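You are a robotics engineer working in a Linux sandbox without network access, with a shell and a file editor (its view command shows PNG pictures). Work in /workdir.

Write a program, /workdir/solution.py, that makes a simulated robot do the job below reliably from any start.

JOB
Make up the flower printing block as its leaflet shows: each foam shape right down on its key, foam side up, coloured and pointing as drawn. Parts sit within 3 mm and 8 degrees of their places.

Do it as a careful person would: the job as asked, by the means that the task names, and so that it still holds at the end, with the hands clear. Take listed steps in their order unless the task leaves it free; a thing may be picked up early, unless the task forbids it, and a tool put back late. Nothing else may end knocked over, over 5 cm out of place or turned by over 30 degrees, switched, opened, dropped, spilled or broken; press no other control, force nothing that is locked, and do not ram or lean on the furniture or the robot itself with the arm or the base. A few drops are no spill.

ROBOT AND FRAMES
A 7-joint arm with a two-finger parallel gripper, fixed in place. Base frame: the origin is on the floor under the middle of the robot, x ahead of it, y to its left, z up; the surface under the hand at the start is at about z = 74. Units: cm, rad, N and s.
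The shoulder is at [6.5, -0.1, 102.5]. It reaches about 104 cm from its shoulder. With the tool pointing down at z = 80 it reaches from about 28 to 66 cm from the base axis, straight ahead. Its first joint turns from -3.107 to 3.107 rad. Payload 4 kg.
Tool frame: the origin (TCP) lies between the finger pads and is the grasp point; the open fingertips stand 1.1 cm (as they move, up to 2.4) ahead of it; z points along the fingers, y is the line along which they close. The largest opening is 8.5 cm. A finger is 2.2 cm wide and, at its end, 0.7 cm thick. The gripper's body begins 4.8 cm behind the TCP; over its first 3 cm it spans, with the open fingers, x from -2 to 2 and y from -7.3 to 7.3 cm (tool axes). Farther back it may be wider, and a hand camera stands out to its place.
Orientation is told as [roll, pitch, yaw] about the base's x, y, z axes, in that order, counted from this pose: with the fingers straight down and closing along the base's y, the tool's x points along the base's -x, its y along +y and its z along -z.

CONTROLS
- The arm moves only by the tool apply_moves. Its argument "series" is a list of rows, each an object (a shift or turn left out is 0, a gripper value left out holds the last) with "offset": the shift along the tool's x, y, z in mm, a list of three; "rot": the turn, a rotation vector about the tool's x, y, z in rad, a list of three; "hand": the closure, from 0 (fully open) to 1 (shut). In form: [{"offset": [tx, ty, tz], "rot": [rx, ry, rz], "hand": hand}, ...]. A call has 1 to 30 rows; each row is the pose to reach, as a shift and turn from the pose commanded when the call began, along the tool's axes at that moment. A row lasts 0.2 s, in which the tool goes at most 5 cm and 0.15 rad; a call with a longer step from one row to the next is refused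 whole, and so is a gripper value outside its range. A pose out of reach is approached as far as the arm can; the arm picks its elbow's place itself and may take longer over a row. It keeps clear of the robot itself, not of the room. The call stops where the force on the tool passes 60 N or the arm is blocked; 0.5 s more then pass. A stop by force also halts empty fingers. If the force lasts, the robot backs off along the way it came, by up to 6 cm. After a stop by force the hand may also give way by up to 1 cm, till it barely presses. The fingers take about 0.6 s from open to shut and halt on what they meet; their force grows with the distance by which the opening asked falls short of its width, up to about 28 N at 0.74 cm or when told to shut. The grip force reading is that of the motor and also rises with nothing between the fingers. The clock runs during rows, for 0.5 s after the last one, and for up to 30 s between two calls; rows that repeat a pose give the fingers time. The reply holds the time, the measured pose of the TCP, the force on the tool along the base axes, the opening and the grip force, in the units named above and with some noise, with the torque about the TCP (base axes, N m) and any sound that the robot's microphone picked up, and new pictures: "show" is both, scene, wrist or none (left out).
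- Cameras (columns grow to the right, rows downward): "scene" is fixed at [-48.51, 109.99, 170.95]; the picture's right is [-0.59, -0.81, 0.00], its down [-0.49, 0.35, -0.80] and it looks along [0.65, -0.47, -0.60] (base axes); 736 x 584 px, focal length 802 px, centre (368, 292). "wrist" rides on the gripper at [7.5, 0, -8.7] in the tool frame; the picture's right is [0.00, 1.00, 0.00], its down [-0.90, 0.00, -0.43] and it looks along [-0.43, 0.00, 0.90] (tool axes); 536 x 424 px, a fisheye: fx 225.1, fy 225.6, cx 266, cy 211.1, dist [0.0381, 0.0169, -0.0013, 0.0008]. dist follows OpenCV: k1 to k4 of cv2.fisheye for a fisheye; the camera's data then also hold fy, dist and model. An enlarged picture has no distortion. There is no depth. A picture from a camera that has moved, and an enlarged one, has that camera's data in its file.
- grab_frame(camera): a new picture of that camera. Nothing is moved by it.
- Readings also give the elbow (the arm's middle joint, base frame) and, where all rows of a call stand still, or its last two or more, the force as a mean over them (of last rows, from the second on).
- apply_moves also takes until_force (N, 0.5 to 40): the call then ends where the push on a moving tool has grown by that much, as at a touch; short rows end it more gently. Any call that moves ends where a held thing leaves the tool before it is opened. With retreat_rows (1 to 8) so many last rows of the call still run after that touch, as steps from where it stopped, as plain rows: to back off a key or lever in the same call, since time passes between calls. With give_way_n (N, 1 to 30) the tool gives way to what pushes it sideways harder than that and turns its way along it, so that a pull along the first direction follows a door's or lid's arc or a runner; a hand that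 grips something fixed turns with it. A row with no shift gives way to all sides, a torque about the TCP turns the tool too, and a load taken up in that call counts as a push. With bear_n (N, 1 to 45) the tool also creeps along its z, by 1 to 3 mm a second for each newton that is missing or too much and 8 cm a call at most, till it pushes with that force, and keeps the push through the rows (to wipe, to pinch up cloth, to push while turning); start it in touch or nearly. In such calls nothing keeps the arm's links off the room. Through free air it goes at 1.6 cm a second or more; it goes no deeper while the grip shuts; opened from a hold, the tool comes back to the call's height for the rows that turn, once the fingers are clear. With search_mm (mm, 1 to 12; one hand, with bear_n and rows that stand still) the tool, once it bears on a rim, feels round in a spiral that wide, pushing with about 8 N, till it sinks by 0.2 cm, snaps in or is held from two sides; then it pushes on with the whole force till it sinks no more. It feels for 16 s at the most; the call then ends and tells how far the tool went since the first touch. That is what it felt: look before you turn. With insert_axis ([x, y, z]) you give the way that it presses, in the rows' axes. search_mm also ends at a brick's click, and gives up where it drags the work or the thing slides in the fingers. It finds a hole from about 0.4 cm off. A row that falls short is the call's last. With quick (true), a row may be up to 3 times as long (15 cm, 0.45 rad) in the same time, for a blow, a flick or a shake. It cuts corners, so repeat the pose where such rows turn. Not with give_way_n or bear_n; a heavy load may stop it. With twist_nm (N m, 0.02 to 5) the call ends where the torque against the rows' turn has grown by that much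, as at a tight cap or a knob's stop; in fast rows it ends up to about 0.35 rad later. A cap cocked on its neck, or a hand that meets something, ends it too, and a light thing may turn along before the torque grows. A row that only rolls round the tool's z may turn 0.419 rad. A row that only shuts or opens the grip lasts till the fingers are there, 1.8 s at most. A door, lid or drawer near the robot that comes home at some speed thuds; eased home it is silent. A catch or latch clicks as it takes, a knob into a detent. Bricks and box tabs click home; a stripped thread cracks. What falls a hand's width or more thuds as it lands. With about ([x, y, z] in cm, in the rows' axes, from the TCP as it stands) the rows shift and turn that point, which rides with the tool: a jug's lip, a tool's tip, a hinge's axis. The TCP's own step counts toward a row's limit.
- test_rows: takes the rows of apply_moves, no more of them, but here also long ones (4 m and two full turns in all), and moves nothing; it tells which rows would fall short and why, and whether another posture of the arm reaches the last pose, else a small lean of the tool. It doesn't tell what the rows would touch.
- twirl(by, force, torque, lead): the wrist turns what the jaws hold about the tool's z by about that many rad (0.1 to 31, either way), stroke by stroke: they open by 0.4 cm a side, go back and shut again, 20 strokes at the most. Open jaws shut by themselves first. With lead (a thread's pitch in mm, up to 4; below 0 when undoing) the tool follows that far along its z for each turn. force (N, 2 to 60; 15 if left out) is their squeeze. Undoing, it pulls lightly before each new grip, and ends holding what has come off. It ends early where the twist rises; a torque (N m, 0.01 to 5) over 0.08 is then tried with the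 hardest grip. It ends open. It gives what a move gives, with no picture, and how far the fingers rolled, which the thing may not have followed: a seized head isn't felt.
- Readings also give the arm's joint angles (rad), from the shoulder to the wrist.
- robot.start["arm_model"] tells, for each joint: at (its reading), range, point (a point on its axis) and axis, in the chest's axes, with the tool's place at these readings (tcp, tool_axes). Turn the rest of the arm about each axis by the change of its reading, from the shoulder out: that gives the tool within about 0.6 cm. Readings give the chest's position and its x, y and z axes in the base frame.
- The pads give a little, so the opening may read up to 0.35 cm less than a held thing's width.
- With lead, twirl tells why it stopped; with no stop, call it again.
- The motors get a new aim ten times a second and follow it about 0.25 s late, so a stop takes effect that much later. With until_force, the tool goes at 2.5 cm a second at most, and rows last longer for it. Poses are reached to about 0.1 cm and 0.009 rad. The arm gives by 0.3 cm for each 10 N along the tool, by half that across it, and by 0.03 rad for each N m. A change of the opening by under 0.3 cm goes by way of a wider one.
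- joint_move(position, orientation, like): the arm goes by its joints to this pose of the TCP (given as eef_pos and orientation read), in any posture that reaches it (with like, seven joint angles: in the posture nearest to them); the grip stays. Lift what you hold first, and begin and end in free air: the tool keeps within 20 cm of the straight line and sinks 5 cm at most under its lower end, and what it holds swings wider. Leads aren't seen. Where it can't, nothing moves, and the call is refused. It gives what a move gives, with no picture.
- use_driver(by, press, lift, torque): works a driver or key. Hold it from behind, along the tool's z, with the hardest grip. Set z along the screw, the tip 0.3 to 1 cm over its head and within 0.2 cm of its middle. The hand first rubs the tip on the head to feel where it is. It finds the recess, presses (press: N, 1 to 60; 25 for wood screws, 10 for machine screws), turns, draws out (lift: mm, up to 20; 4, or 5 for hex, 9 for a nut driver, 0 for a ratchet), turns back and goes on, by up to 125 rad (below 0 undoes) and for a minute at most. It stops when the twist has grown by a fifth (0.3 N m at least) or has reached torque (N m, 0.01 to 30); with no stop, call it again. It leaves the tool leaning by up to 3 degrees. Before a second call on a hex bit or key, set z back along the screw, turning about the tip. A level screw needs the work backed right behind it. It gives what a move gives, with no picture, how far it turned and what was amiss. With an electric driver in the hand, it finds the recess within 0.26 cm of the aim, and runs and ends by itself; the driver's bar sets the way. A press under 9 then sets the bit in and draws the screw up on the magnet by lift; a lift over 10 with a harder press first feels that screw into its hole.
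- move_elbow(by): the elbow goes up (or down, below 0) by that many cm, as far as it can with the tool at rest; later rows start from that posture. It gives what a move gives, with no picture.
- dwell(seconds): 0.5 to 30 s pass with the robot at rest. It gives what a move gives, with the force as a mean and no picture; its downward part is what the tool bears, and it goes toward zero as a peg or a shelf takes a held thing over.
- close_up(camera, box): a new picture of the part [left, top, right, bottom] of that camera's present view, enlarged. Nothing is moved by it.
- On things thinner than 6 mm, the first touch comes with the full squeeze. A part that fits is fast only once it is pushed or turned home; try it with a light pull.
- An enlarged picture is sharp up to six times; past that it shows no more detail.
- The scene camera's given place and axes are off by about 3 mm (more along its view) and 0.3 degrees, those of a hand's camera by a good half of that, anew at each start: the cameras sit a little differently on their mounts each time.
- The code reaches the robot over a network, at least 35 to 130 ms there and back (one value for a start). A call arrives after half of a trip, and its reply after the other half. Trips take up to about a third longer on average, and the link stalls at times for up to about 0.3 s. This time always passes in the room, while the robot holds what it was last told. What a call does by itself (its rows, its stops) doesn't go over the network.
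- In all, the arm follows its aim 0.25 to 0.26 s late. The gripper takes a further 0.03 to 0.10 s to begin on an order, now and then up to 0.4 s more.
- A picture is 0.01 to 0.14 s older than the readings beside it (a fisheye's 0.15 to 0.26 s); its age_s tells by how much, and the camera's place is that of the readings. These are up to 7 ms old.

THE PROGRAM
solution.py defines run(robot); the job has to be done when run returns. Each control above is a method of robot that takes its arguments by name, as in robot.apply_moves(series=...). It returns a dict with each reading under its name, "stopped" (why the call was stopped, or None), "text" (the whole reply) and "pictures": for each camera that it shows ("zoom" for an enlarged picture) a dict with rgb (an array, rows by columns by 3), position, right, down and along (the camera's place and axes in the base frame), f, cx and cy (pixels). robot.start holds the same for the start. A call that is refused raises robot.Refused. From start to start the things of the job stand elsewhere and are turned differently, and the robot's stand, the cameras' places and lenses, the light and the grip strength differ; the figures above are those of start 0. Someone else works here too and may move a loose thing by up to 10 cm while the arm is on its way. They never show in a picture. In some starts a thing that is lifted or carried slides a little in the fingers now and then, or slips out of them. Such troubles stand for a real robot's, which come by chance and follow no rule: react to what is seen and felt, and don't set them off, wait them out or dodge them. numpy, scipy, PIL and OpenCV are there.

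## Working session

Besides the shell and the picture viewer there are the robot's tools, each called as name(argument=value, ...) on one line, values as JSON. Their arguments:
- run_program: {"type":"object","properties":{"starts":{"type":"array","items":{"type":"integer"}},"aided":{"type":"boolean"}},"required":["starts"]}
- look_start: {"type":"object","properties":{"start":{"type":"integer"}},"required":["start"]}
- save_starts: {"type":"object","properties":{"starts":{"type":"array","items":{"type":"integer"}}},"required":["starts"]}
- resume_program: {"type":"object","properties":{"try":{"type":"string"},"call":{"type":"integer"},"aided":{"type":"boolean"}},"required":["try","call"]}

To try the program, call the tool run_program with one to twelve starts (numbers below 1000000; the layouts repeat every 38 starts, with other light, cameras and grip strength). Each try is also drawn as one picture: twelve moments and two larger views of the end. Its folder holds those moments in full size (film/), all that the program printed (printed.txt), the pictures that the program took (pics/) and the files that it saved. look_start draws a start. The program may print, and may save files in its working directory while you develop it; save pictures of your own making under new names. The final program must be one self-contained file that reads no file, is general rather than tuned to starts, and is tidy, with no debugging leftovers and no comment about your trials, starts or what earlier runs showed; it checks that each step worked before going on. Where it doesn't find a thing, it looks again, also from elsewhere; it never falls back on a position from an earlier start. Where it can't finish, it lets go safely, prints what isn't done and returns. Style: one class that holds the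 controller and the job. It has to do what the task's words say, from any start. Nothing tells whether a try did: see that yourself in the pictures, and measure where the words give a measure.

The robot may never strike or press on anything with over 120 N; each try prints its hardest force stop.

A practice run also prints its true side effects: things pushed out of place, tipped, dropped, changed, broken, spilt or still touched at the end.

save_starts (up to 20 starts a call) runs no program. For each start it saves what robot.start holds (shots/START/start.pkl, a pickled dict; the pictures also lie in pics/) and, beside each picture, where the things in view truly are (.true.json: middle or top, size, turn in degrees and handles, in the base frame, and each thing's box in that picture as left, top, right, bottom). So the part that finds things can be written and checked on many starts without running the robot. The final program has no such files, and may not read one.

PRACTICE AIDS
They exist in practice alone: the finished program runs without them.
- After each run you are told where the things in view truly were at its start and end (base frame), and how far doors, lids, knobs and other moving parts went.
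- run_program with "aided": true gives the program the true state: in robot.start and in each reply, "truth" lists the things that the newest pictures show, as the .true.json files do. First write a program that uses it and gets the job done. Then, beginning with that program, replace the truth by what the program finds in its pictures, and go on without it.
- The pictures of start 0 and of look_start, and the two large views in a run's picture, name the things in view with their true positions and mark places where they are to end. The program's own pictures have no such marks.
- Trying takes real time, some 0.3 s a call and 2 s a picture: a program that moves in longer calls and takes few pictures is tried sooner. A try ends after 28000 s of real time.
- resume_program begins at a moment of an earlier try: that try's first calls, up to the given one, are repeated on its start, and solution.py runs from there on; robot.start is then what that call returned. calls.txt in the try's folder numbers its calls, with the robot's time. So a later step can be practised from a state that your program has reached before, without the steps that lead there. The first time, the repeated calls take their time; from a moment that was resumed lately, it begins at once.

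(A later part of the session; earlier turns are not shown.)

View /workdir/runs/003_start7/pics/000_scene.png

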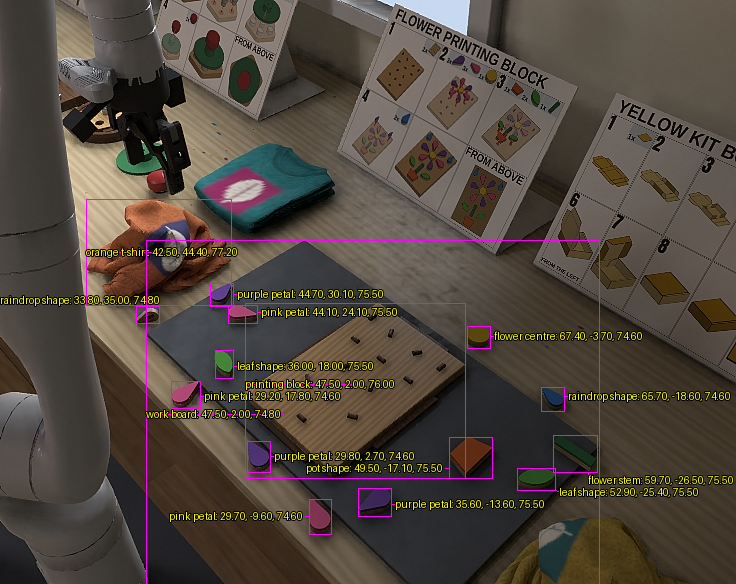

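```bash
cd /workdir; cat > /tmp/st.py <<'E'
import json,pickle,numpy as np
for i in range(28):
    d=pickle.load(open(f'shots/{i}/start.pkl','rb'))
    T={}
    L=json.load(open(f'shots/{i}/pics/000_scene.true.json'))['things']
    L2=json.load(open(f'shots/{i}/pics/000_wrist.true.json'))['things']
    for t in L+L2: T[(t['name'],tuple(t.get('centre',[])))]=t
    T=list(T.values())
    bb=[t for t in T if 'block' in t['name'] or 'board' in t['name']]
    print(i,'eef',d['eef_pos'],d['orientation'],[(b['name'],b['centre'],b['yaw']) for b in bb],'sh',d['chest position'][2])
    s=''
    for t in T:
        if t in bb or 'shirt' in t['name']:continue
        s+=f" {t['name'][:4]}(t{t.get('tilt')},r{np.hypot(*t['centre'][:2]):.0f})"
    print('    ',len(T),s)
E
python3 /tmp/st.py
```

```text
0 eef [15.49, 43.3, 105.33] [0.0, 0.0, 0.0] [('printing block', [42.8, 38.5, 76.0], -45.0), ('work board', [42.8, 38.5, 74.8], -45.0)] sh 102.48
     16  flow(t0,r45) pink(t0,r74) purp(t26,r67) pink(t0,r70) purp(t25,r49) pink(t0,r40) purp(t23,r40) flow(t0,r47) leaf(t0,r51) leaf(t0,r65) pot (t0,r54) rain(t0,r50) rain(t24,r75)
1 eef [48.59, -20.99, 101.69] [0.0, 0.0, 0.001] [] sh 102.49
     14  flow(t20,r41) pink(t13,r37) purp(t0,r67) pink(t0,r60) purp(t0,r38) pink(t0,r72) purp(t0,r68) flow(t0,r64) leaf(t0,r51) leaf(t0,r58) pot (t0,r44) rain(t0,r61) rain(t90,r71)
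2 eef [4.48, 42.23, 106.88] [0.0, 0.0, 0.0] [('printing block', [35.7, 45.6, 76.0], -45.0)] sh 102.49
     15  flow(t0,r65) pink(t0,r71) purp(t0,r76) pink(t0,r43) purp(t38,r41) pink(t0,r81) purp(t0,r80) flow(t0,r39) leaf(t0,r52) leaf(t0,r70) pot (t0,r57) rain(t90,r52) rain(t21,r75)
3 eef [10.39, 36.14, 109.14] [0.0, 0.0, 0.0] [('printing block', [35.7, 45.6, 76.0], -45.0), ('work board', [35.7, 45.6, 74.8], -45.0)] sh 102.47
     15  flow(t0,r72) pink(t0,r80) purp(t0,r61) pink(t0,r53) purp(t0,r48) pink(t0,r60) purp(t0,r71) flow(t0,r39) leaf(t14,r44) leaf(t0,r63) pot (t0,r60) rain(t31,r51) rain(t0,r73)
4 eef [55.3, -7.86, 99.43] [0.0, -0.002, 0.002] [] sh 102.5
     15  flow(t0,r70) pink(t0,r36) purp(t0,r60) pink(t0,r75) purp(t0,r55) pink(t0,r66) purp(t0,r43) flow(t20,r64) leaf(t0,r55) leaf(t0,r47) pot (t0,r41) rain(t0,r64) rain(t0,r74) box (t0,r92)
5 eef [9.69, 41.29, 108.61] [0.0, 0.0, 0.0] [('printing block', [35.7, 45.6, 76.0], -45.0), ('work board', [35.7, 45.6, 74.8], -45.0)] sh 102.49
     16  flow(t0,r79) pink(t0,r72) purp(t0,r75) pink(t0,r70) purp(t37,r40) pink(t0,r63) purp(t28,r43) flow(t0,r54) leaf(t0,r42) leaf(t0,r67) pot (t0,r54) rain(t0,r55) rain(t0,r68)
6 eef [7.64, 36.83, 108.57] [0.0, 0.0, 0.0] [] sh 102.48
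     14  flow(t0,r55) pink(t16,r55) purp(t0,r51) pink(t0,r69) purp(t0,r54) pink(t0,r77) purp(t0,r44) flow(t0,r50) leaf(t36,r47) leaf(t0,r74) pot (t0,r63) rain(t0,r55) rain(t0,r78)
7 eef [37.33, 28.99, 103.27] [0.0, 0.0, 0.0] [('printing block', [47.5, 2.0, 76.0], -90.0), ('work board', [47.5, 2.0, 74.8], -90.0)] sh 102.49
     16  flow(t0,r68) pink(t0,r31) purp(t0,r54) pink(t0,r50) purp(t0,r38) pink(t0,r34) purp(t0,r30) flow(t0,r65) leaf(t0,r40) leaf(t0,r59) pot (t0,r52) rain(t90,r49) rain(t0,r68)
8 eef [-2.23, 37.55, 109.54] [0.0, 0.0, 0.0] [] sh 102.5
     14  flow(t0,r57) pink(t0,r67) purp(t0,r50) pink(t0,r41) purp(t23,r36) pink(t0,r71) purp(t0,r64) flow(t90,r38) leaf(t0,r38) leaf(t0,r58) pot (t0,r48) rain(t0,r48) rain(t0,r71)
9 eef [44.22, -31.61, 104.1] [0.0, 0.0, 0.0] [] sh 102.48
     14  flow(t0,r57) pink(t0,r31) purp(t0,r64) pink(t0,r43) purp(t0,r61) pink(t17,r65) purp(t0,r42) flow(t15,r38) leaf(t0,r40) leaf(t0,r51) pot (t0,r44) rain(t0,r48) rain(t0,r70)
10 eef [39.87, 22.89, 107.81] [0.0, 0.0, 0.0] [('printing block', [52.5, 17.0, 76.0], -90.0), ('work board', [52.5, 17.0, 74.8], -90.0)] sh 102.48
     15  flow(t0,r47) pink(t0,r39) purp(t0,r58) pink(t0,r70) purp(t0,r39) pink(t32,r73) purp(t0,r56) flow(t0,r74) leaf(t0,r44) leaf(t0,r64) pot (t0,r49) rain(t0,r56) rain(t0,r65)
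11 eef [29.99, 34.86, 104.34] [0.0, 0.0, 0.0] [('printing block', [35.7, 38.5, 76.0], -45.0), ('work board', [35.7, 38.5, 74.8], -45.0)] sh 102.49
     15  flow(t0,r33) pink(t0,r65) purp(t0,r45) pink(t0,r71) purp(t0,r42) pink(t0,r69) purp(t0,r41) flow(t0,r51) leaf(t0,r48) leaf(t0,r58) pot (t0,r50) rain(t0,r51) rain(t0,r71)
12 eef [43.3, -3.43, 106.83] [0.0, -0.002, -0.002] [] sh 102.49
     14  flow(t0,r38) pink(t0,r40) purp(t0,r66) pink(t0,r70) purp(t0,r46) pink(t0,r65) purp(t0,r59) flow(t0,r76) leaf(t0,r41) leaf(t0,r68) pot (t0,r51) rain(t0,r45) rain(t0,r69)
13 eef [38.59, 29.12, 107.88] [0.0, 0.0, 0.0] [('printing block', [39.2, 49.1, 76.0], -45.0), ('work board', [39.2, 49.1, 74.8], -45.0)] sh 102.47
     16  flow(t0,r46) pink(t0,r79) purp(t0,r47) pink(t0,r77) purp(t14,r50) pink(t0,r59) purp(t0,r64) flow(t0,r77) leaf(t0,r53) leaf(t0,r71) pot (t0,r62) rain(t90,r66) rain(t0,r71)
14 eef [44.92, 9.77, 106.04] [0.0, 0.0, 0.0] [('printing block', [47.5, 2.0, 76.0], -90.0), ('work board', [47.5, 2.0, 74.8], -90.0)] sh 102.48
     15  flow(t0,r64) pink(t17,r35) purp(t0,r39) pink(t16,r45) purp(t0,r50) pink(t0,r54) purp(t0,r44) flow(t0,r40) leaf(t0,r31) leaf(t0,r57) pot (t0,r46) rain(t90,r36) rain(t0,r61)
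15 eef [54.2, 4.0, 101.32] [0.0, 0.0, 0.0] [] sh 102.47
     14  flow(t0,r49) pink(t35,r75) purp(t0,r39) pink(t0,r75) purp(t0,r42) pink(t0,r69) purp(t0,r49) flow(t90,r41) leaf(t17,r45) leaf(t0,r69) pot (t0,r49) rain(t0,r60) rain(t30,r74)
16 eef [41.3, 20.19, 102.07] [0.0, 0.0, 0.0] [('printing block', [32.2, 49.1, 76.0], -45.0), ('work board', [32.2, 49.1, 74.8], -45.0)] sh 102.5
     16  flow(t0,r55) pink(t0,r38) purp(t0,r75) pink(t0,r66) purp(t0,r55) pink(t31,r44) purp(t23,r41) flow(t0,r73) leaf(t0,r57) leaf(t0,r59) pot (t0,r54) rain(t0,r63) rain(t0,r59)
17 eef [30.88, -34.05, 106.19] [0.0, 0.0, 0.002] [] sh 102.48
     14  flow(t0,r68) pink(t0,r73) purp(t0,r54) pink(t0,r30) purp(t0,r42) pink(t0,r56) purp(t0,r55) flow(t90,r35) leaf(t0,r38) leaf(t0,r64) pot (t0,r48) rain(t28,r39) rain(t23,r65)
18 eef [26.9, 38.9, 100.22] [0.0, 0.0, 0.0] [('printing block', [32.2, 49.1, 76.0], -45.0), ('work board', [32.2, 49.1, 74.8], -45.0)] sh 102.49
     16  flow(t0,r71) pink(t0,r38) purp(t0,r67) pink(t16,r64) purp(t0,r42) pink(t90,r78) purp(t0,r38) flow(t0,r51) leaf(t0,r41) leaf(t0,r70) pot (t0,r54) rain(t0,r48) rain(t0,r70)
19 eef [43.46, -23.5, 106.52] [0.0, 0.0, 0.0] [('printing block', [47.5, 2.0, 76.0], -90.0), ('work board', [47.5, 2.0, 74.8], -90.0)] sh 102.47
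     16  flow(t0,r41) pink(t0,r35) purp(t0,r48) pink(t0,r62) purp(t17,r42) pink(t0,r62) purp(t0,r56) flow(t0,r29) leaf(t15,r36) leaf(t0,r62) pot (t0,r48) rain(t33,r53) rain(t0,r76)
20 eef [29.36, 32.1, 104.0] [0.0, 0.0, 0.0] [('printing block', [47.5, 7.0, 76.0], -90.0), ('work board', [47.5, 7.0, 74.8], -90.0)] sh 102.5
     16  flow(t0,r67) pink(t0,r35) purp(t18,r38) pink(t21,r63) purp(t14,r36) pink(t0,r63) purp(t0,r50) flow(t0,r59) leaf(t0,r34) leaf(t0,r56) pot (t0,r44) rain(t0,r52) rain(t0,r63)
21 eef [54.34, -1.83, 100.51] [0.0, -0.002, 0.0] [('printing block', [47.5, -3.0, 76.0], -90.0), ('work board', [47.5, -3.0, 74.8], -90.0)] sh 102.51
     15  flow(t0,r63) pink(t0,r30) purp(t0,r47) pink(t0,r62) purp(t0,r56) pink(t0,r43) purp(t0,r75) flow(t0,r71) leaf(t0,r35) leaf(t0,r63) pot (t0,r48) rain(t0,r46) rain(t0,r61)
22 eef [38.91, 24.5, 100.6] [0.0, 0.0, 0.0] [('printing block', [47.5, 7.0, 76.0], -90.0), ('work board', [47.5, 7.0, 74.8], -90.0)] sh 102.48
     16  flow(t0,r45) pink(t0,r37) purp(t0,r57) pink(t0,r69) purp(t0,r37) pink(t0,r50) purp(t0,r69) flow(t90,r68) leaf(t0,r33) leaf(t0,r58) pot (t0,r46) rain(t0,r51) rain(t18,r65)
23 eef [45.91, 29.09, 101.69] [0.0, 0.0, 0.0] [('printing block', [47.5, 12.0, 76.0], -90.0), ('work board', [47.5, 12.0, 74.8], -90.0)] sh 102.48
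     16  flow(t26,r57) pink(t0,r43) purp(t0,r67) pink(t0,r34) purp(t0,r30) pink(t0,r58) purp(t0,r32) flow(t10,r29) leaf(t0,r46) leaf(t0,r52) pot (t0,r44) rain(t0,r50) rain(t90,r65)
24 eef [37.12, 27.14, 99.33] [0.0, 0.0, 0.0] [('printing block', [39.2, 42.1, 76.0], -45.0), ('work board', [39.2, 42.1, 74.8], -45.0)] sh 102.47
     16  flow(t0,r54) pink(t0,r65) purp(t0,r41) pink(t0,r74) purp(t0,r74) pink(t0,r68) purp(t0,r39) flow(t0,r42) leaf(t0,r51) leaf(t0,r67) pot (t0,r56) rain(t0,r54) rain(t20,r75)
25 eef [45.01, 10.57, 109.27] [0.0, -0.002, 0.0] [] sh 102.48
     14  flow(t0,r51) pink(t0,r37) purp(t0,r67) pink(t0,r72) purp(t0,r35) pink(t0,r71) purp(t0,r34) flow(t0,r35) leaf(t27,r46) leaf(t0,r55) pot (t0,r48) rain(t0,r58) rain(t0,r58)
26 eef [45.39, 7.27, 103.6] [0.0, 0.0, 0.0] [('printing block', [35.7, 38.5, 76.0], -45.0), ('work board', [35.7, 38.5, 74.8], -45.0)] sh 102.47
     16  flow(t0,r63) pink(t18,r39) purp(t90,r70) pink(t0,r33) purp(t0,r51) pink(t0,r57) purp(t0,r67) flow(t0,r71) leaf(t0,r38) leaf(t0,r55) pot (t0,r50) rain(t20,r50) rain(t0,r61)
27 eef [9.73, 44.95, 105.73] [0.0, 0.0, 0.0] [('printing block', [25.1, 49.1, 76.0], -45.0), ('work board', [25.1, 49.1, 74.8], -45.0)] sh 102.5
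     15  flow(t0,r74) pink(t0,r65) purp(t18,r43) pink(t0,r67) purp(t0,r39) pink(t0,r57) purp(t0,r63) flow(t11,r35) leaf(t0,r47) leaf(t0,r60) pot (t0,r49) rain(t0,r55) rain(t90,r71)
```

```bash
cd /workdir; cat > solution.py <<'E'
import numpy as np, json
def run(robot):
    s=robot.start
    print(s.keys())
    print(json.dumps(s.get('truth'))[:6000])
    r=robot.close_up(camera='scene',box=[335,0,585,255])
    print(r['text'])
    print({k:v for k,v in r['pictures']['zoom'].items() if k!='rgb'}, r['pictures']['zoom']['rgb'].shape)
    r=robot.close_up(camera='scene',box=[420,130,540,250])
    r=robot.close_up(camera='scene',box=[420,30,570,150])
    r=robot.close_up(camera='scene',box=[240,290,470,490])
    r=robot.close_up(camera='scene',box=[100,270,220,370])
    r=robot.close_up(camera='wrist',box=[200,150,320,270])
    print({k:v for k,v in r['pictures']['zoom'].items() if k!='rgb'}, r['pictures']['zoom']['rgb'].shape)
    p=np.array(s['eef_pos'])
    for x in (60,66,70,74,76,78,80,82):
        d=np.array([x,0,76])-p
        r=robot.test_rows(series=[{'offset':[-d[0]*10,d[1]*10,-d[2]*10]}])
        print(x,r['text'])
    print(r)
E
```

```text
(no output)
```

run_program(starts=[7], aided=true)

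```text
start 7: the program ran to its end; ended at 2 s after 14 calls; force stops 0; side effects: none; picture: runs/004_start7/film.png
truly, at the start (base frame, cm): flower centre middle [67.4, -3.7, 74.6], turned 83.0 degrees; pink petal middle [29.7, -9.6, 74.6], turned -110.0 degrees; purple petal middle [44.7, 30.1, 75.5], turned -166.0 degrees; pink petal middle [44.1, 24.1, 75.5], turned 124.0 degrees; purple petal middle [35.6, -13.6, 75.5], turned -11.0 degrees; pink petal middle [29.2, 17.8, 74.6], turned -174.0 degrees; purple petal middle [29.8, 2.7, 74.6], turned -101.0 degrees; flower stem middle [59.7, -26.5, 75.5], turned -87.0 degrees; leaf shape middle [36.0, 18.0, 75.5], turned -105.0 degrees; leaf shape middle [52.9, -25.4, 75.5], turned 144.0 degrees; pot shape middle [49.5, -17.1, 75.5], turned -178.0 degrees; raindrop shape middle [33.8, 35.0, 74.8], turned -36.0 degrees; raindrop shape middle [65.7, -18.6, 74.6], turned -99.0 degrees; orange t-shirt middle [42.5, 44.4, 77.2], its own corners (two of the hem, then the upper outer ends) [[45.7, 42.2, 74.1], [45.7, 44.2, 74.3], [40.9, 53.4, 74.1], [48.9, 38.2, 74.6]], the middle of its top edge [31.4, 41.0, 74.4], 21% lying open; printing block middle [47.5, 2.0, 76.0], turned -90.0 degrees; work board middle [47.5, 2.0, 74.8], turned -90.0 degrees
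truly, at the end (base frame, cm): flower centre middle [67.4, -3.7, 74.6], turned 83.0 degrees; pink petal middle [29.7, -9.6, 74.6], turned -110.0 degrees; purple petal middle [44.7, 30.1, 75.5], turned -166.0 degrees; pink petal middle [44.1, 24.1, 75.5], turned 124.0 degrees; purple petal middle [35.6, -13.6, 75.5], turned -11.0 degrees; pink petal middle [29.2, 17.8, 74.6], turned -174.0 degrees; purple petal middle [29.8, 2.7, 74.6], turned -101.0 degrees; flower stem middle [59.7, -26.5, 75.5], turned -87.0 degrees; leaf shape middle [36.0, 18.0, 75.5], turned -105.0 degrees; leaf shape middle [52.9, -25.4, 75.5], turned 144.0 degrees; pot shape middle [49.5, -17.1, 75.5], turned -178.0 degrees; raindrop shape middle [33.8, 35.0, 74.8], turned -36.0 degrees; raindrop shape middle [65.7, -18.6, 74.6], turned -99.0 degrees; orange t-shirt middle [42.5, 44.4, 77.2], its own corners (two of the hem, then the upper outer ends) [[45.7, 42.2, 74.1], [45.7, 44.2, 74.3], [40.9, 53.4, 74.1], [48.9, 38.2, 74.6]], the middle of its top edge [31.4, 41.0, 74.4], 21% lying open; printing block middle [47.5, 2.0, 76.0], turned -90.0 degrees; work board middle [47.5, 2.0, 74.8], turned -90.0 degrees
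y 4.2 cm and 0.0 rad; no clear posture reaches the last pose from here; it does with the tool turned by [0.0, -0.262, 0.0] rad about the base axes)', 'truth': [{'name': 'flower centre', 'centre': [67.4, -3.7, 74.6], 'size': [3.4, 3.4, 1.3], 'yaw': 83.0, 'tilt': 0, 'foot_top_z': [74.0, 75.3]}, {'name': 'pink petal', 'centre': [29.7, -9.6, 74.6], 'size': [4.4, 2.6, 1.3], 'yaw': -110.0, 'tilt': 0, 'foot_top_z': [74.0, 75.3]}, {'name': 'purple petal', 'centre': [44.7, 30.1, 75.5], 'size': [4.4, 2.6, 1.3], 'yaw': -166.0, 'tilt': 0, 'foot_top_z': [74.9, 76.2]}, {'name': 'pink petal', 'centre': [44.1, 24.1, 75.5], 'size': [4.4, 2.6, 1.3], 'yaw': 124.0, 'tilt': 0, 'foot_top_z': [74.9, 76.2]}, {'name': 'purple petal', 'centre': [35.6, -13.6, 75.5], 'size': [4.4, 2.6, 1.3], 'yaw': -11.0, 'tilt': 0, 'foot_top_z': [74.9, 76.2]}, {'name': 'pink petal', 'centre': [29.2, 17.8, 74.6], 'size': [4.4, 2.6, 1.3], 'yaw': -174.0, 'tilt': 0, 'foot_top_z': [74.0, 75.3]}, {'name': 'purple petal', 'centre': [29.8, 2.7, 74.6], 'size': [4.4, 2.6, 1.3], 'yaw': -101.0, 'tilt': 0, 'foot_top_z': [74.0, 75.3]}, {'name': 'flower stem', 'centre': [59.7, -26.5, 75.5], 'size': [5.6, 1.4, 1.3], 'yaw': -87.0, 'tilt': 0, 'foot_top_z': [74.9, 76.2]}, {'name': 'leaf shape', 'centre': [36.0, 18.0, 75.5], 'size': [4.8, 2.3, 1.3], 'yaw': -105.0, 'tilt': 0, 'foot_top_z': [74.9, 76.2]}, {'name': 'leaf shape', 'centre': [52.9, -25.4, 75.5], 'size': [4.8, 2.3, 1.3], 'yaw': 144.0, 'tilt': 0, 'foot_top_z': [74.9, 76.2]}, {'name': 'pot shape', 'centre': [49.5, -17.1, 75.5], 'size': [5.4, 3.4, 1.3], 'yaw': -178.0, 'tilt': 0, 'foot_top_z': [74.9, 76.2]}, {'name': 'raindrop shape', 'centre': [33.8, 35.0, 74.8], 'size': [3.6, 2.2, 1.3], 'yaw': -36.0, 'tilt': 90, 'foot_top_z': [73.2, 76.5]}, {'name': 'raindrop shape', 'centre':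 [65.7, -18.6, 74.6], 'size': [3.6, 2.2, 1.3], 'yaw': -99.0, 'tilt': 0, 'foot_top_z': [74.0, 75.3]}, {'name': 'orange t-shirt', 'centre': [42.5, 44.4, 77.2], 'corners': [[31.4, 41.0, 74.4], [51.1, 36.7, 74.5], [49.2, 52.0, 74.5], [32.5, 51.9, 74.3]], 'top_z': 85.2, 'own_corners': [[45.7, 42.2, 74.1], [45.7, 44.2, 74.3], [40.9, 53.4, 74.1], [48.9, 38.2, 74.6]], 'lies_open': 0.21, 'neck': [31.4, 41.0, 74.4]}, {'name': 'printing block', 'centre': [47.5, 2.0, 76.0], 'size': [18.0, 26.0, 2.2], 'yaw': -90.0, 'tilt': 0, 'foot_top_z': [74.9, 77.1]}, {'name': 'work board', 'centre': [47.5, 2.0, 74.8], 'size': [60.0, 32.0, 1.6], 'yaw': -90.0, 'tilt': 0, 'foot_top_z': [74.0, 75.6]}], 'pictures': {}}
```

```bash
cd /workdir; ls -R runs/004_start7; cut -c1-700 runs/004_start7/printed.txt; python3 -c "
import cv2,glob
for f in sorted(glob.glob('runs/004_start7/pics/*.png')): print(f,cv2.imread(f).shape)"
```

```text
runs/004_start7:
calls.txt
film
film.png
pics
printed.txt
solution.py

runs/004_start7/film:
00_0s.png
01_0s.png
02_0s.png
03_0s.png
04_0s.png
05_0s.png
06_2s.png
07_2s.png
08_2s.png
09_2s.png
10_2s.png
11_2s.png

runs/004_start7/pics:
000_scene.json
000_scene.png
000_wrist.json
000_wrist.png
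001_zoom.json
001_zoom.png
002_zoom.json
002_zoom.png
003_zoom.json
003_zoom.png
004_zoom.json
004_zoom.png
005_zoom.json
005_zoom.png
006_zoom.json
006_zoom.png
dict_keys(['stopped', 'text', 't', 'eef_pos', 'orientation', 'force', 'wrist_torque', 'grip_width', 'grip_force', 'joint angles', 'elbow', 'chest position', 'chest axes', 'truth', 'pictures', 'arm_model'])
[{"name": "flower centre", "centre": [67.4, -3.7, 74.6], "size": [3.4, 3.4, 1.3], "yaw": 83.0, "tilt": 0, "foot_top_z": [74.0, 75.3]}, {"name": "pink petal", "centre": [29.7, -9.6, 74.6], "size": [4.4, 2.6, 1.3], "yaw": -110.0, "tilt": 0, "foot_top_z": [74.0, 75.3]}, {"name": "purple petal", "centre": [44.7, 30.1, 75.5], "size": [4.4, 2.6, 1.3], "yaw": -166.0, "tilt": 0, "foot_top_z": [74.9, 76.2]}, {"name": "pink petal", "centre": [44.1, 24.1, 75.5], "size": [4.4, 2.6, 1.3], "yaw": 124.0, "tilt": 0, "foot_top_z": [74.9, 76.2]}, {"name": "purple petal", "centre": [35.6, -13.6, 75.5], "size": [4.4, 2.6, 1.3], "yaw": -11.0, "tilt": 0, "foot_top_z": [74.9, 76.2]}, {"name": "pink petal", "centre
2.29 times; it has an f, cx and cy of its own
{'position': array([ -2.09, -50.8 , 161.13]), 'right': array([ 0.7183, -0.6958,  0.    ]), 'down': array([-0.4777, -0.4932, -0.727 ]), 'along': array([ 0.5058,  0.5222, -0.6866]), 'f': 1795.1, 'cx': 157.3, 'cy': 668.7, 'age_s': 0.033} (584, 736, 3)
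{'position': array([ 29.82,  28.97, 111.96]), 'right': array([7.e-04, 1.e+00, 1.e-04]), 'down': array([ 9.030e-01, -7.000e-04,  4.296e-01]), 'along': array([ 4.296e-01, -2.000e-04, -9.030e-01]), 'f': 961.3, 'cx': 295.9, 'cy': 273.0, 'age_s': 0.222} (536, 536, 3)
60 every row is in reach
66 every row is in reach
70 every row is in reach
74 every row is in reach
76 every row is in reach
78 every row is in reach
80 would fall short: row 1 (row 1: joint 7 at its end (1 is at the shoulder); short by 1.2 cm and 0.0 rad; no clear posture reaches the last pose from here; it does with the tool turned by [0.0, -0.262, 0.0] rad about the base axes)
82 would fall short: row 1 (row 1: joint 7 at its end (1 is at the shoulder); short by 4.2 cm and 0.0 rad; no clear posture reaches the last pose from here; it does with the tool turned by [0.0, -0.262, 0.0] rad about the base axes)
{'stopped': None, 'text': 'would fall short: row 1 (row 1: joint 7 at its end (1 is at the shoulder); short by 4.2 cm and 0.0 rad; no clear posture reaches the last pose from here; it does with the tool turned by [0.0, -0.262, 0.0] rad about the base axes)', 'would fall short': 'row 1 (row 1: joint 7 at its end (1 is at the shoulder); short by 4.2 cm and 0.0 rad; no clear posture reaches the last pose from here; it does with the tool turned by [0.0, -0.262, 0.0] rad about the base axes)', 'truth': [{'name': 'flower centre', 'centre': [67.4, -3.7, 74.6], 'size': [3.4, 3.4, 1.3], 'yaw': 83.0, 'tilt': 0, 'foot_top_z': [74.0, 75.3]}, {'name': 'pink petal', 'centre': [29.7, -9.6, 74.6], 'size': [
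runs/004_start7/pics/000_scene.png (584, 736, 3)
runs/004_start7/pics/000_wrist.png (424, 536, 3)
runs/004_start7/pics/001_zoom.png (584, 736, 3)
runs/004_start7/pics/002_zoom.png (584, 736, 3)
runs/004_start7/pics/003_zoom.png (584, 736, 3)
runs/004_start7/pics/004_zoom.png (584, 736, 3)
runs/004_start7/pics/005_zoom.png (584, 736, 3)
runs/004_start7/pics/006_zoom.png (536, 536, 3)
```

```bash
cd /workdir; cat > mont.py <<'E'
import cv2,sys,numpy as np
# usage: mont.py out cols cellw files...
out,cols,w=sys.argv[1],int(sys.argv[2]),int(sys.argv[3])
ims=[cv2.imread(f) for f in sys.argv[4:]]
h=max(int(i.shape[0]*w/i.shape[1]) for i in ims)
cells=[]
for f,i in zip(sys.argv[4:],ims):
    i=cv2.resize(i,(w,int(i.shape[0]*w/i.shape[1])),interpolation=cv2.INTER_AREA if w<i.shape[1] else cv2.INTER_CUBIC)
    c=np.zeros((h,w,3),np.uint8);c[:i.shape[0]]=i
    cv2.putText(c,f.split('/')[-1][:-4],(3,12),0,0.42,(0,255,255),1)
    cells.append(c)
while len(cells)%cols: cells.append(np.zeros((h,w,3),np.uint8))
cv2.imwrite(out,np.vstack([np.hstack(cells[i:i+cols]) for i in range(0,len(cells),cols)]))
E
python3 mont.py /tmp/a.png 3 660 runs/004_start7/pics/00[1-6]_zoom.png
```

```text
(no output)
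```

View /tmp/a.png

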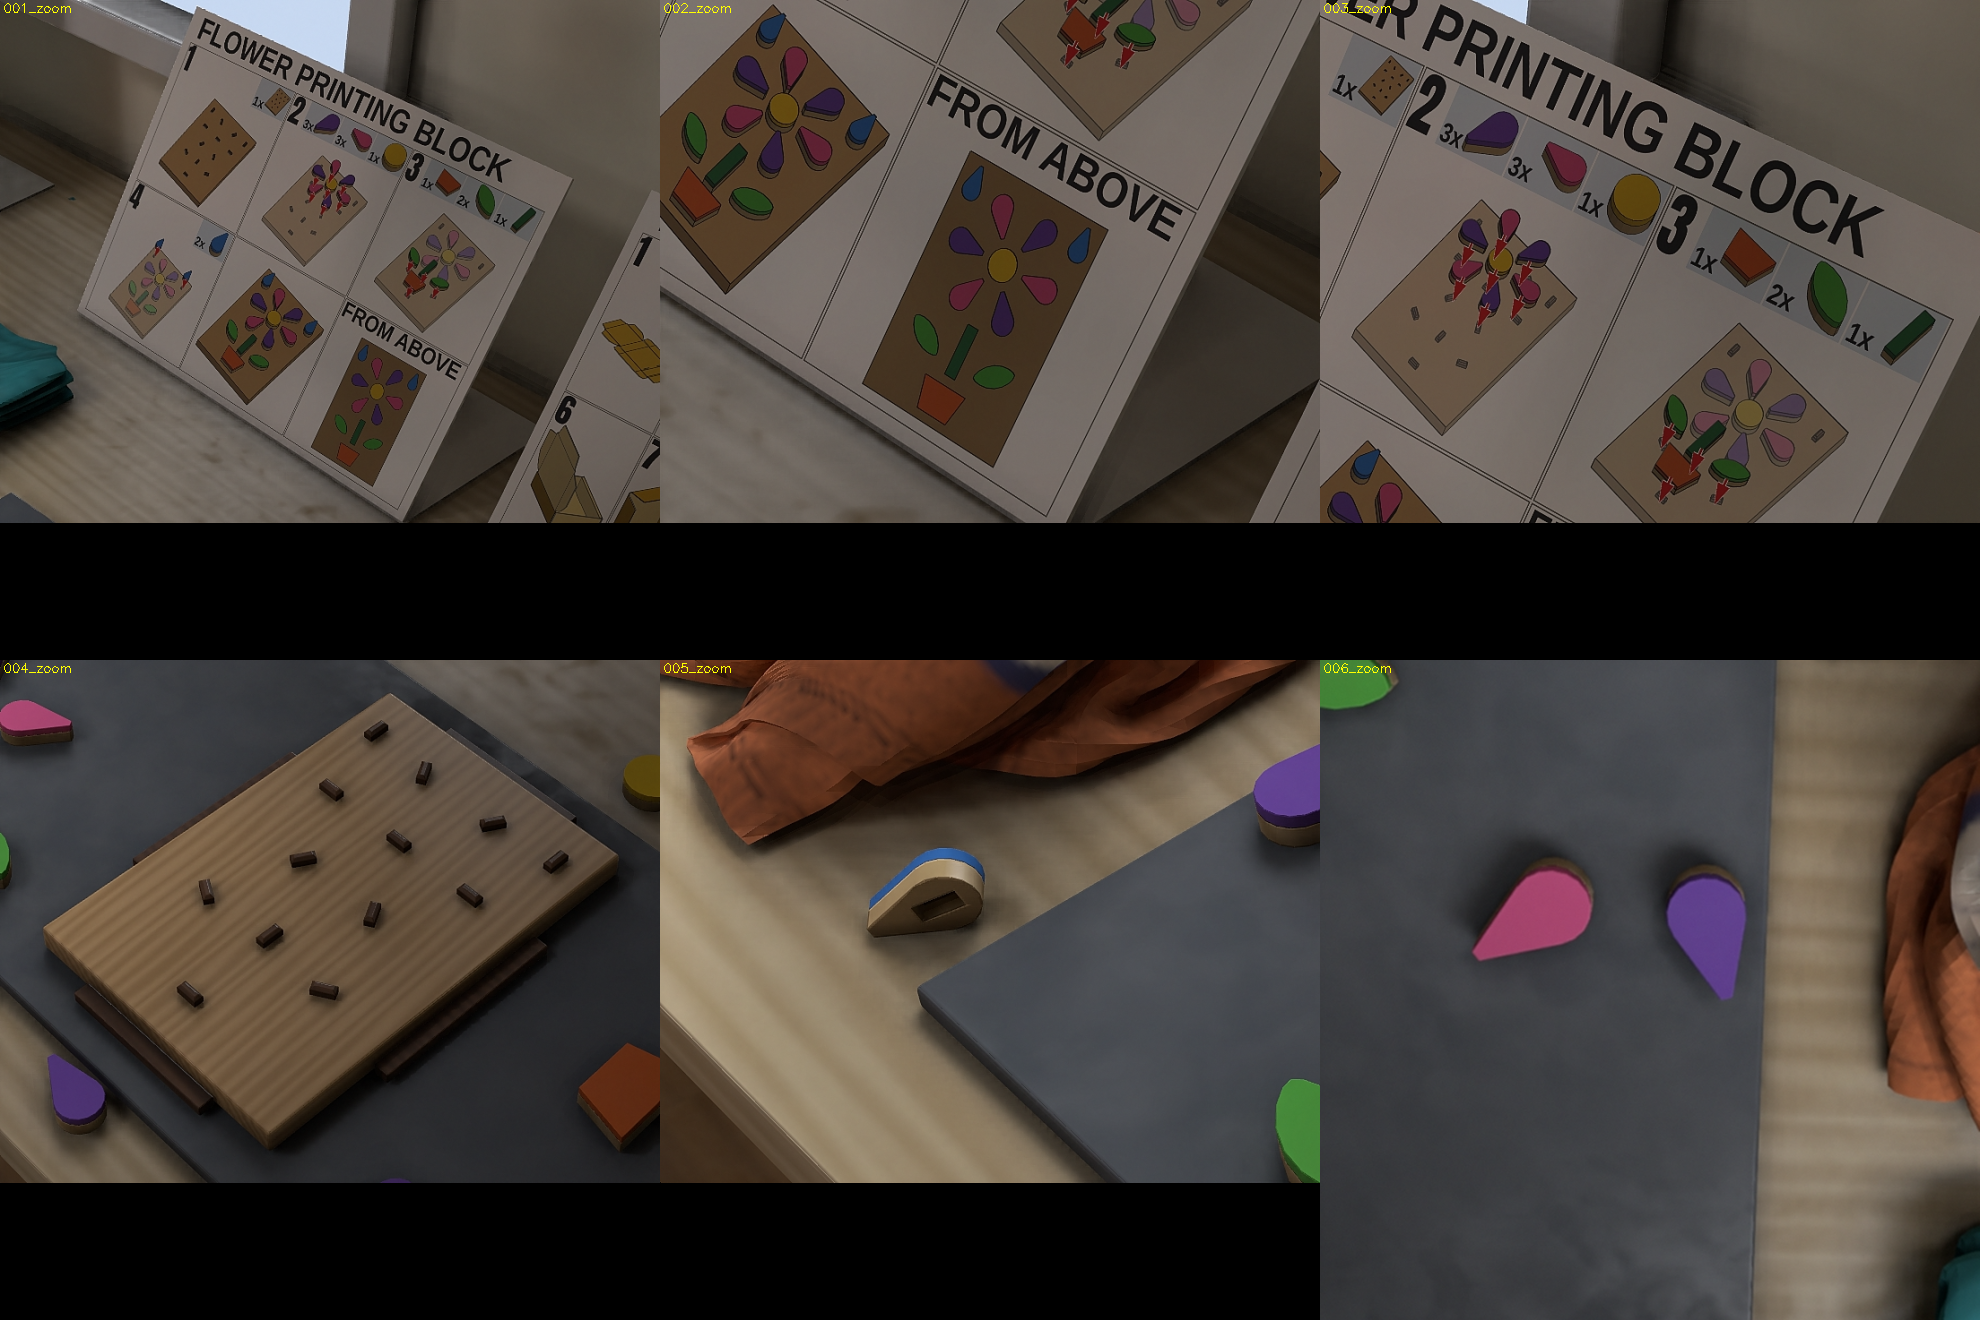

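```bash
mkdir -p /workdir/dev; cd /workdir
cat > dev/lib0.py <<'E'
import numpy as np, cv2, pickle, json
from scipy.spatial.transform import Rotation as Rot
R0=np.diag([-1.,1.,-1.])
def rv(v): return Rot.from_rotvec(v).as_matrix()
def vr(R): return Rot.from_matrix(R).as_rotvec()
def rz(a): return rv([0,0,a])
def wrap(a): return (a+np.pi)%(2*np.pi)-np.pi
class Arm:
    def __init__(s,robot):
        s.robot=robot; s.take(robot.start); s.S=np.array([6.,0,102.5]); s.log=[]
    def take(s,r):
        s.r=r
        if 'eef_pos' in r:
            s.p=np.array(r['eef_pos']); s.R=Rot.from_euler('xyz',r['orientation']).as_matrix()@R0
            s.q=np.array(r['joint angles']); s.w=r['grip_width']; s.F=np.array(r['force'])
        return r
    def az(s,p): return np.arctan2(p[1]-s.S[1],p[0]-s.S[0])
    def split(s,p,R):
        z=-R[:,2]; ax=np.cross([0,0,1],z); n=np.linalg.norm(ax)
        t=ax/n*np.arctan2(n,z[2]) if n>1e-9 else np.zeros(3)
        Y=rv(-t)@R@R0
        return t,wrap(np.arctan2(Y[1,0],Y[0,0])-s.az(p)+np.pi)
    def rows(s,poses,hand=None,**kw):
        ser=[]
        for p,R in poses:
            row={'offset':(s.R.T@(p-s.p)*10).tolist(),'rot':vr(s.R.T@R).tolist()}
            if hand is not None: row['hand']=hand
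            ser.append(row)
        return s.take(s.robot.apply_moves(series=ser,**kw))
    def go(s,p,R=None,hand=None,step=4.,**kw):
        p=np.array(p,float); R=s.R if R is None else R
        t0,a0=s.split(s.p,s.R); t1,a1=s.split(p,R)
        a0=s.q[6]+wrap(a0-s.q[6])
        if abs(wrap(a1-a0))<0.1: a1=a0+wrap(a1-a0)
        turn=abs(a1+s.az(p)-a0-s.az(s.p))+np.linalg.norm(t1-t0)
        n=int(max(np.linalg.norm(p-s.p)/step,turn/0.11))+1
        P=[]
        for k in range(1,n+1):
            u=k/n; pk=s.p+(p-s.p)*u
            P.append((pk,rv(t0+(t1-t0)*u)@rz(a0+(a1-a0)*u+s.az(pk)-np.pi)@R0))
        if not kw: P.append(P[-1])
        while P:
            r=s.rows(P[:24],hand,**kw); P=P[24:]
            if r['stopped']: 
                print('stopped',r['stopped']); break
        return r
    def cam(s):
        Rc=np.array([[0,1,0],[-0.9026,0,-0.4305],[-0.4305,0,0.9026]]).T
        return s.p+s.R@[7.5,0,-8.7], s.R@Rc
    def zoom(s,X,rad,tag=None,camera='wrist'):
        c=s.robot.start['pictures'][camera]
        if camera=='wrist':
            o,Rc=s.cam(); d=Rc.T@(np.array(X)-o); th=np.arctan2(np.hypot(d[0],d[1]),d[2])
            k=c['dist']; td=th*(1+k[0]*th**2+k[1]*th**4+k[2]*th**6+k[3]*th**8)
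            u=np.array([c['cx'],c['cy']])+c['f']*td*d[:2]/max(np.hypot(d[0],d[1]),1e-9)
        else:
            d=np.array([c['right'],c['down'],c['along']])@(np.array(X)-c['position'])
            u=np.array([c['cx'],c['cy']])+c['f']*d[:2]/d[2]
        h=c['f']*rad/np.linalg.norm(d); H,W=c['rgb'].shape[:2]
        box=[max(0,int(u[0]-h)),max(0,int(u[1]-h)),min(W,int(u[0]+h)),min(H,int(u[1]+h))]
        r=s.robot.close_up(camera=camera,box=box)
        z=dict(r['pictures']['zoom']); z.update(tag=tag,p=s.p,R=s.R,w=s.w,box=box,camera=camera,truth=r.get('truth'))
        s.log.append(z); return z
    def save(s): pickle.dump(s.log,open('log.pkl','wb'))
    def view(s,X,dist,yaw,lean=0.):
        R=rz(yaw)@rv([0,lean,0])@R0
        o=np.array(X)-dist*(R@[-0.33,0,0.944])
        return s.go(o-R@[7.5,0,-8.7],R)
E
cat > dev/e1.py <<'E'
def run(robot):
    a=Arm(robot); T=robot.start['truth']
    B=np.array([47.5,2,77.1])
    def vw(X,dist,yaw,lean):
        R=rz(yaw)@rv([0,lean,0])@R0
        o=np.array(X)-dist*(R@[-0.2,0,0.98])
        r=a.go(o-R@[7.5,0,-8.7],R); print(r['t'],a.p,o-R@[7.5,0,-8.7],a.q)
    for yaw,lean,d in [(-0.4,0,36),(-1.57,0,36),(-1.57,0.2,30),(-3.14,0,36),(1.57,0,36),(0.8,-0.2,36)]:
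        vw(B,d,yaw,lean); a.zoom(B,16,'block')
    r=robot.grab_frame(camera='wrist')
    # close views of keys
    for X in ([54,2,77.1],[42,2,77.1]):
        for yaw in (1.57,-1.57):
            vw(X,22,yaw,0); a.zoom(X,8,'keys')
    # fingertip heights
    a.go([44,22-4,84],rz(-1.57)@R0)
    for h in (0,0.2,0.4,0.5,0.6,0.7,0.8,0.9,1.0):
        a.go([52,18,78.2],rz(-1.57+0.0)@R0 if 0 else rz(-3.14)@R0,hand=h) if 0 else None
        a.go([54,22,78.2],rz(-1.57)@R0,hand=h)
        a.rows([(a.p,a.R)]*3,hand=h)
        r=a.go([54,22,75.5],step=0.15,until_force=3)
        print('touch',h,a.w,a.p,a.F,r['grip_force'],r['stopped'],r['t'])
    print(r['text'])
    a.go([54,22,85])
    a.save()
E
cat dev/lib0.py dev/e1.py > solution.py
```

```text
(no output)
```

run_program(starts=[7], aided=true)

```text
start 7: the program ran to its end; ended at 93 s after 53 calls; force stops 0; side effects: none; picture: runs/005_start7/film.png
truly, at the start (base frame, cm): flower centre middle [67.4, -3.7, 74.6], turned 83.0 degrees; pink petal middle [29.7, -9.6, 74.6], turned -110.0 degrees; purple petal middle [44.7, 30.1, 75.5], turned -166.0 degrees; pink petal middle [44.1, 24.1, 75.5], turned 124.0 degrees; purple petal middle [35.6, -13.6, 75.5], turned -11.0 degrees; pink petal middle [29.2, 17.8, 74.6], turned -174.0 degrees; purple petal middle [29.8, 2.7, 74.6], turned -101.0 degrees; flower stem middle [59.7, -26.5, 75.5], turned -87.0 degrees; leaf shape middle [36.0, 18.0, 75.5], turned -105.0 degrees; leaf shape middle [52.9, -25.4, 75.5], turned 144.0 degrees; pot shape middle [49.5, -17.1, 75.5], turned -178.0 degrees; raindrop shape middle [33.8, 35.0, 74.8], turned -36.0 degrees; raindrop shape middle [65.7, -18.6, 74.6], turned -99.0 degrees; orange t-shirt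 middle [42.5, 44.4, 77.2], its own corners (two of the hem, then the upper outer ends) [[45.7, 42.2, 74.1], [45.7, 44.2, 74.3], [40.9, 53.4, 74.1], [48.9, 38.2, 74.6]], the middle of its top edge [31.4, 41.0, 74.4], 21% lying open; printing block middle [47.5, 2.0, 76.0], turned -90.0 degrees; work board middle [47.5, 2.0, 74.8], turned -90.0 degrees
truly, at the end (base frame, cm): flower centre middle [67.4, -3.7, 74.6], turned 83.0 degrees; pink petal middle [29.7, -9.6, 74.6], turned -110.0 degrees; purple petal middle [44.7, 30.1, 75.5], turned -167.0 degrees; pink petal middle [44.1, 24.1, 75.5], turned 124.0 degrees; purple petal middle [35.6, -13.6, 75.5], turned -11.0 degrees; pink petal middle [29.2, 17.8, 74.6], turned -174.0 degrees; purple petal middle [29.8, 2.7, 74.6], turned -101.0 degrees; flower stem middle [59.7, -26.5, 75.5], turned -87.0 degrees; leaf shape middle [36.0, 18.0, 75.5], turned -105.0 degrees; leaf shape middle [52.9, -25.4, 75.5], turned 144.0 degrees; pot shape middle [49.5, -17.1, 75.5], turned -179.0 degrees; raindrop shape middle [33.8, 35.0, 74.8], turned -36.0 degrees; raindrop shape middle [65.7, -18.6, 74.6], turned -99.0 degrees; printing block middle [47.5, 2.0, 76.0], turned -90.0 degrees; work board middle [47.5, 2.0, 74.8], turned -90.0 degrees; orange t-shirt middle [42.5, 44.4, 77.2], its own corners (two of the hem, then the upper outer ends) [[45.7, 42.2, 74.1], [45.7, 44.2, 74.3], [40.9, 53.4, 74.1], [48.9, 38.2, 74.6]], the middle of its top edge [31.4, 41.0, 74.4], 21% lying open
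ged by as much as was asked; the commanded pose now lies on the row's line, as far along as the tool got 69.0
stopped stopped in row 9: the force on the tool changed by as much as was asked; the commanded pose now lies on the row's line, as far along as the tool got
touch 0.6 3.35 [53.99 21.99 77.22] [0. 0. 1.] 0.0 stopped in row 9: the force on the tool changed by as much as was asked; the commanded pose now lies on the row's line, as far along as the tool got 73.7
stopped stopped in row 8: the force on the tool changed by as much as was asked; the commanded pose now lies on the row's line, as far along as the tool got
touch 0.7 2.56 [53.95 22.1  77.29] [0.4 0.1 0.4] 0.1 stopped in row 8: the force on the tool changed by as much as was asked; the commanded pose now lies on the row's line, as far along as the tool got 78.3
stopped stopped in row 8: the force on the tool changed by as much as was asked; the commanded pose now lies on the row's line, as far along as the tool got
touch 0.8 1.66 [54.05 21.97 77.32] [ 0.7 -0.3  0.7] 0.1 stopped in row 8: the force on the tool changed by as much as was asked; the commanded pose now lies on the row's line, as far along as the tool got 82.9
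stopped stopped in row 9: the force on the tool changed by as much as was asked; the commanded pose now lies on the row's line, as far along as the tool got
touch 0.9 0.96 [54.   22.04 77.32] [0.5 0.7 1.2] 0.1 stopped in row 9: the force on the tool changed by as much as was asked; the commanded pose now lies on the row's line, as far along as the tool got 87.5
stopped stopped in row 8: the force on the tool changed by as much as was asked; the commanded pose now lies on the row's line, as far along as the tool got
touch 1.0 0.01 [53.97 21.94 77.26] [-0.2  0.7  0.3] 31.3 stopped in row 8: the force on the tool changed by as much as was asked; the commanded pose now lies on the row's line, as far along as the tool got 92.0
t: 92.0
eef_pos: [53.97, 21.94, 77.26]
orientation: [0.0, 0.0, -1.569]
force: [-0.2, 0.7, 0.3]
wrist_torque: [-0.02, -0.04, 0.01]
grip_width: 0.01
grip_force: 31.3
joint angles: [0.428, 0.829, 0.003, 1.548, -0.003, 0.764, 1.148]
elbow: [34.38, 12.19, 130.93]
joints allow a turn about the tool's z of: [5.061, -2.618]
chest position: [0.0, 0.0, 102.49]
chest axes: [[1.0, 0.0, 0.0], [0.0, 1.0, 0.0], [0.0, 0.0, 1.0]]
stopped in row 8: the force on the tool changed by as much as was asked; the commanded pose now lies on the row's line, as far along as the tool got
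```

```bash
cd /workdir; grep -v '^stopped' runs/005_start7/printed.txt | cut -c1-170 | head -20; ls runs/005_start7 runs/005_start7/pics | head -12; python3 mont.py /tmp/a.png 4 500 runs/005_start7/pics/00[1-3]_zoom.png runs/005_start7/pics/007_wrist.png runs/005_start7/pics/00[89]_zoom.png runs/005_start7/pics/01[01]_zoom.png
```

```text
2.5 [ 47.78   1.75 103.62] [ 47.7763183   1.8831745 103.68     ] [ 0.096  0.278  0.079  1.564 -0.024  1.304  2.726]
5.7 [ 47.51   1.83 103.71] [ 47.5002389   1.7000001 103.68     ] [ 0.26   0.272  0.291  1.576 -0.08   1.307  1.614]
7.3 [47.5  -3.62 97.01] [47.50444554 -3.58255324 97.08937417] [-0.023  0.358  0.288  1.705 -0.316  1.166  1.998]
11.9 [ 47.24   2.05 103.85] [ 47.20000038   1.9995222  103.68      ] [ 0.511  0.288  0.621  1.588 -0.171  1.321  0.136]
15.9 [ 47.51   2.3  103.63] [ 47.5002389   2.2999999 103.68     ] [ 0.73   0.346  0.942  1.602 -0.288  1.335 -1.311]
18.8 [ 44.    -1.58 103.19] [ 44.02579477  -1.57717566 103.20977044] [ 0.805  0.183  1.169  1.833 -0.384  1.185 -1.855]
21.7 [53.99  4.98 89.96] [54.00246861  5.09999902 89.96      ] [ 0.592  0.646  0.791  1.625 -0.501  1.086 -1.234]
29.4 [53.98 -1.13 89.94] [54.00246861 -1.09999902 89.96      ] [-0.042  0.55  -0.026  1.613  0.019  0.981  1.583]
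36.8 [42.02  5.14 89.95] [42.00246861  5.09999902 89.96      ] [ 0.75   0.394  0.81   2.019 -0.368  0.878 -1.312]
44.4 [41.92 -1.07 90.  ] [42.00246861 -1.09999902 89.96      ] [ 0.033  0.312  0.084  2.014 -0.037  0.815  1.642]
touch 0 8.57 [54.06 22.02 75.99] [0.6 0.1 0. ] 0.2 stopped in row 17: the force on the tool changed by as much as was asked; the commanded pose now lies on the row's line
touch 0.2 6.83 [53.96 21.97 76.56] [ 0.9 -0.2  0.9] 0.1 stopped in row 14: the force on the tool changed by as much as was asked; the commanded pose now lies on the row's
touch 0.4 5.06 [54.05 22.01 76.99] [ 0.7 -0.1  1.1] 0.0 stopped in row 11: the force on the tool changed by as much as was asked; the commanded pose now lies on the row's
touch 0.5 4.31 [54.03 22.02 77.12] [ 0.1  0.1 -0.9] 0.1 stopped in row 9: the force on the tool changed by as much as was asked; the commanded pose now lies on the row's 
touch 0.6 3.35 [53.99 21.99 77.22] [0. 0. 1.] 0.0 stopped in row 9: the force on the tool changed by as much as was asked; the commanded pose now lies on the row's line, 
touch 0.7 2.56 [53.95 22.1  77.29] [0.4 0.1 0.4] 0.1 stopped in row 8: the force on the tool changed by as much as was asked; the commanded pose now lies on the row's lin
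touch 0.8 1.66 [54.05 21.97 77.32] [ 0.7 -0.3  0.7] 0.1 stopped in row 8: the force on the tool changed by as much as was asked; the commanded pose now lies on the row's 
touch 0.9 0.96 [54.   22.04 77.32] [0.5 0.7 1.2] 0.1 stopped in row 9: the force on the tool changed by as much as was asked; the commanded pose now lies on the row's lin
touch 1.0 0.01 [53.97 21.94 77.26] [-0.2  0.7  0.3] 31.3 stopped in row 8: the force on the tool changed by as much as was asked; the commanded pose now lies on the row's
t: 92.0
runs/005_start7:
calls.txt
film
film.png
log.pkl
pics
printed.txt
solution.py

runs/005_start7/pics:
000_scene.json
000_scene.png[ WARN:0@0.015] global loadsave.cpp:275 findDecoder imread_('runs/005_start7/pics/007_wrist.png'): can't open/read file: check file path/integrity
[ WARN:0@0.015] global loadsave.cpp:275 findDecoder imread_('runs/005_start7/pics/00[89]_zoom.png'): can't open/read file: check file path/integrity
Traceback (most recent call last):
  File "/workdir/mont.py", line 5, in <module>
    h=max(int(i.shape[0]*w/i.shape[1]) for i in ims)
  File "/workdir/mont.py", line 5, in <genexpr>
    h=max(int(i.shape[0]*w/i.shape[1]) for i in ims)
              ^^^^^^^
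AttributeError: 'NoneType' object has no attribute 'shape'
```

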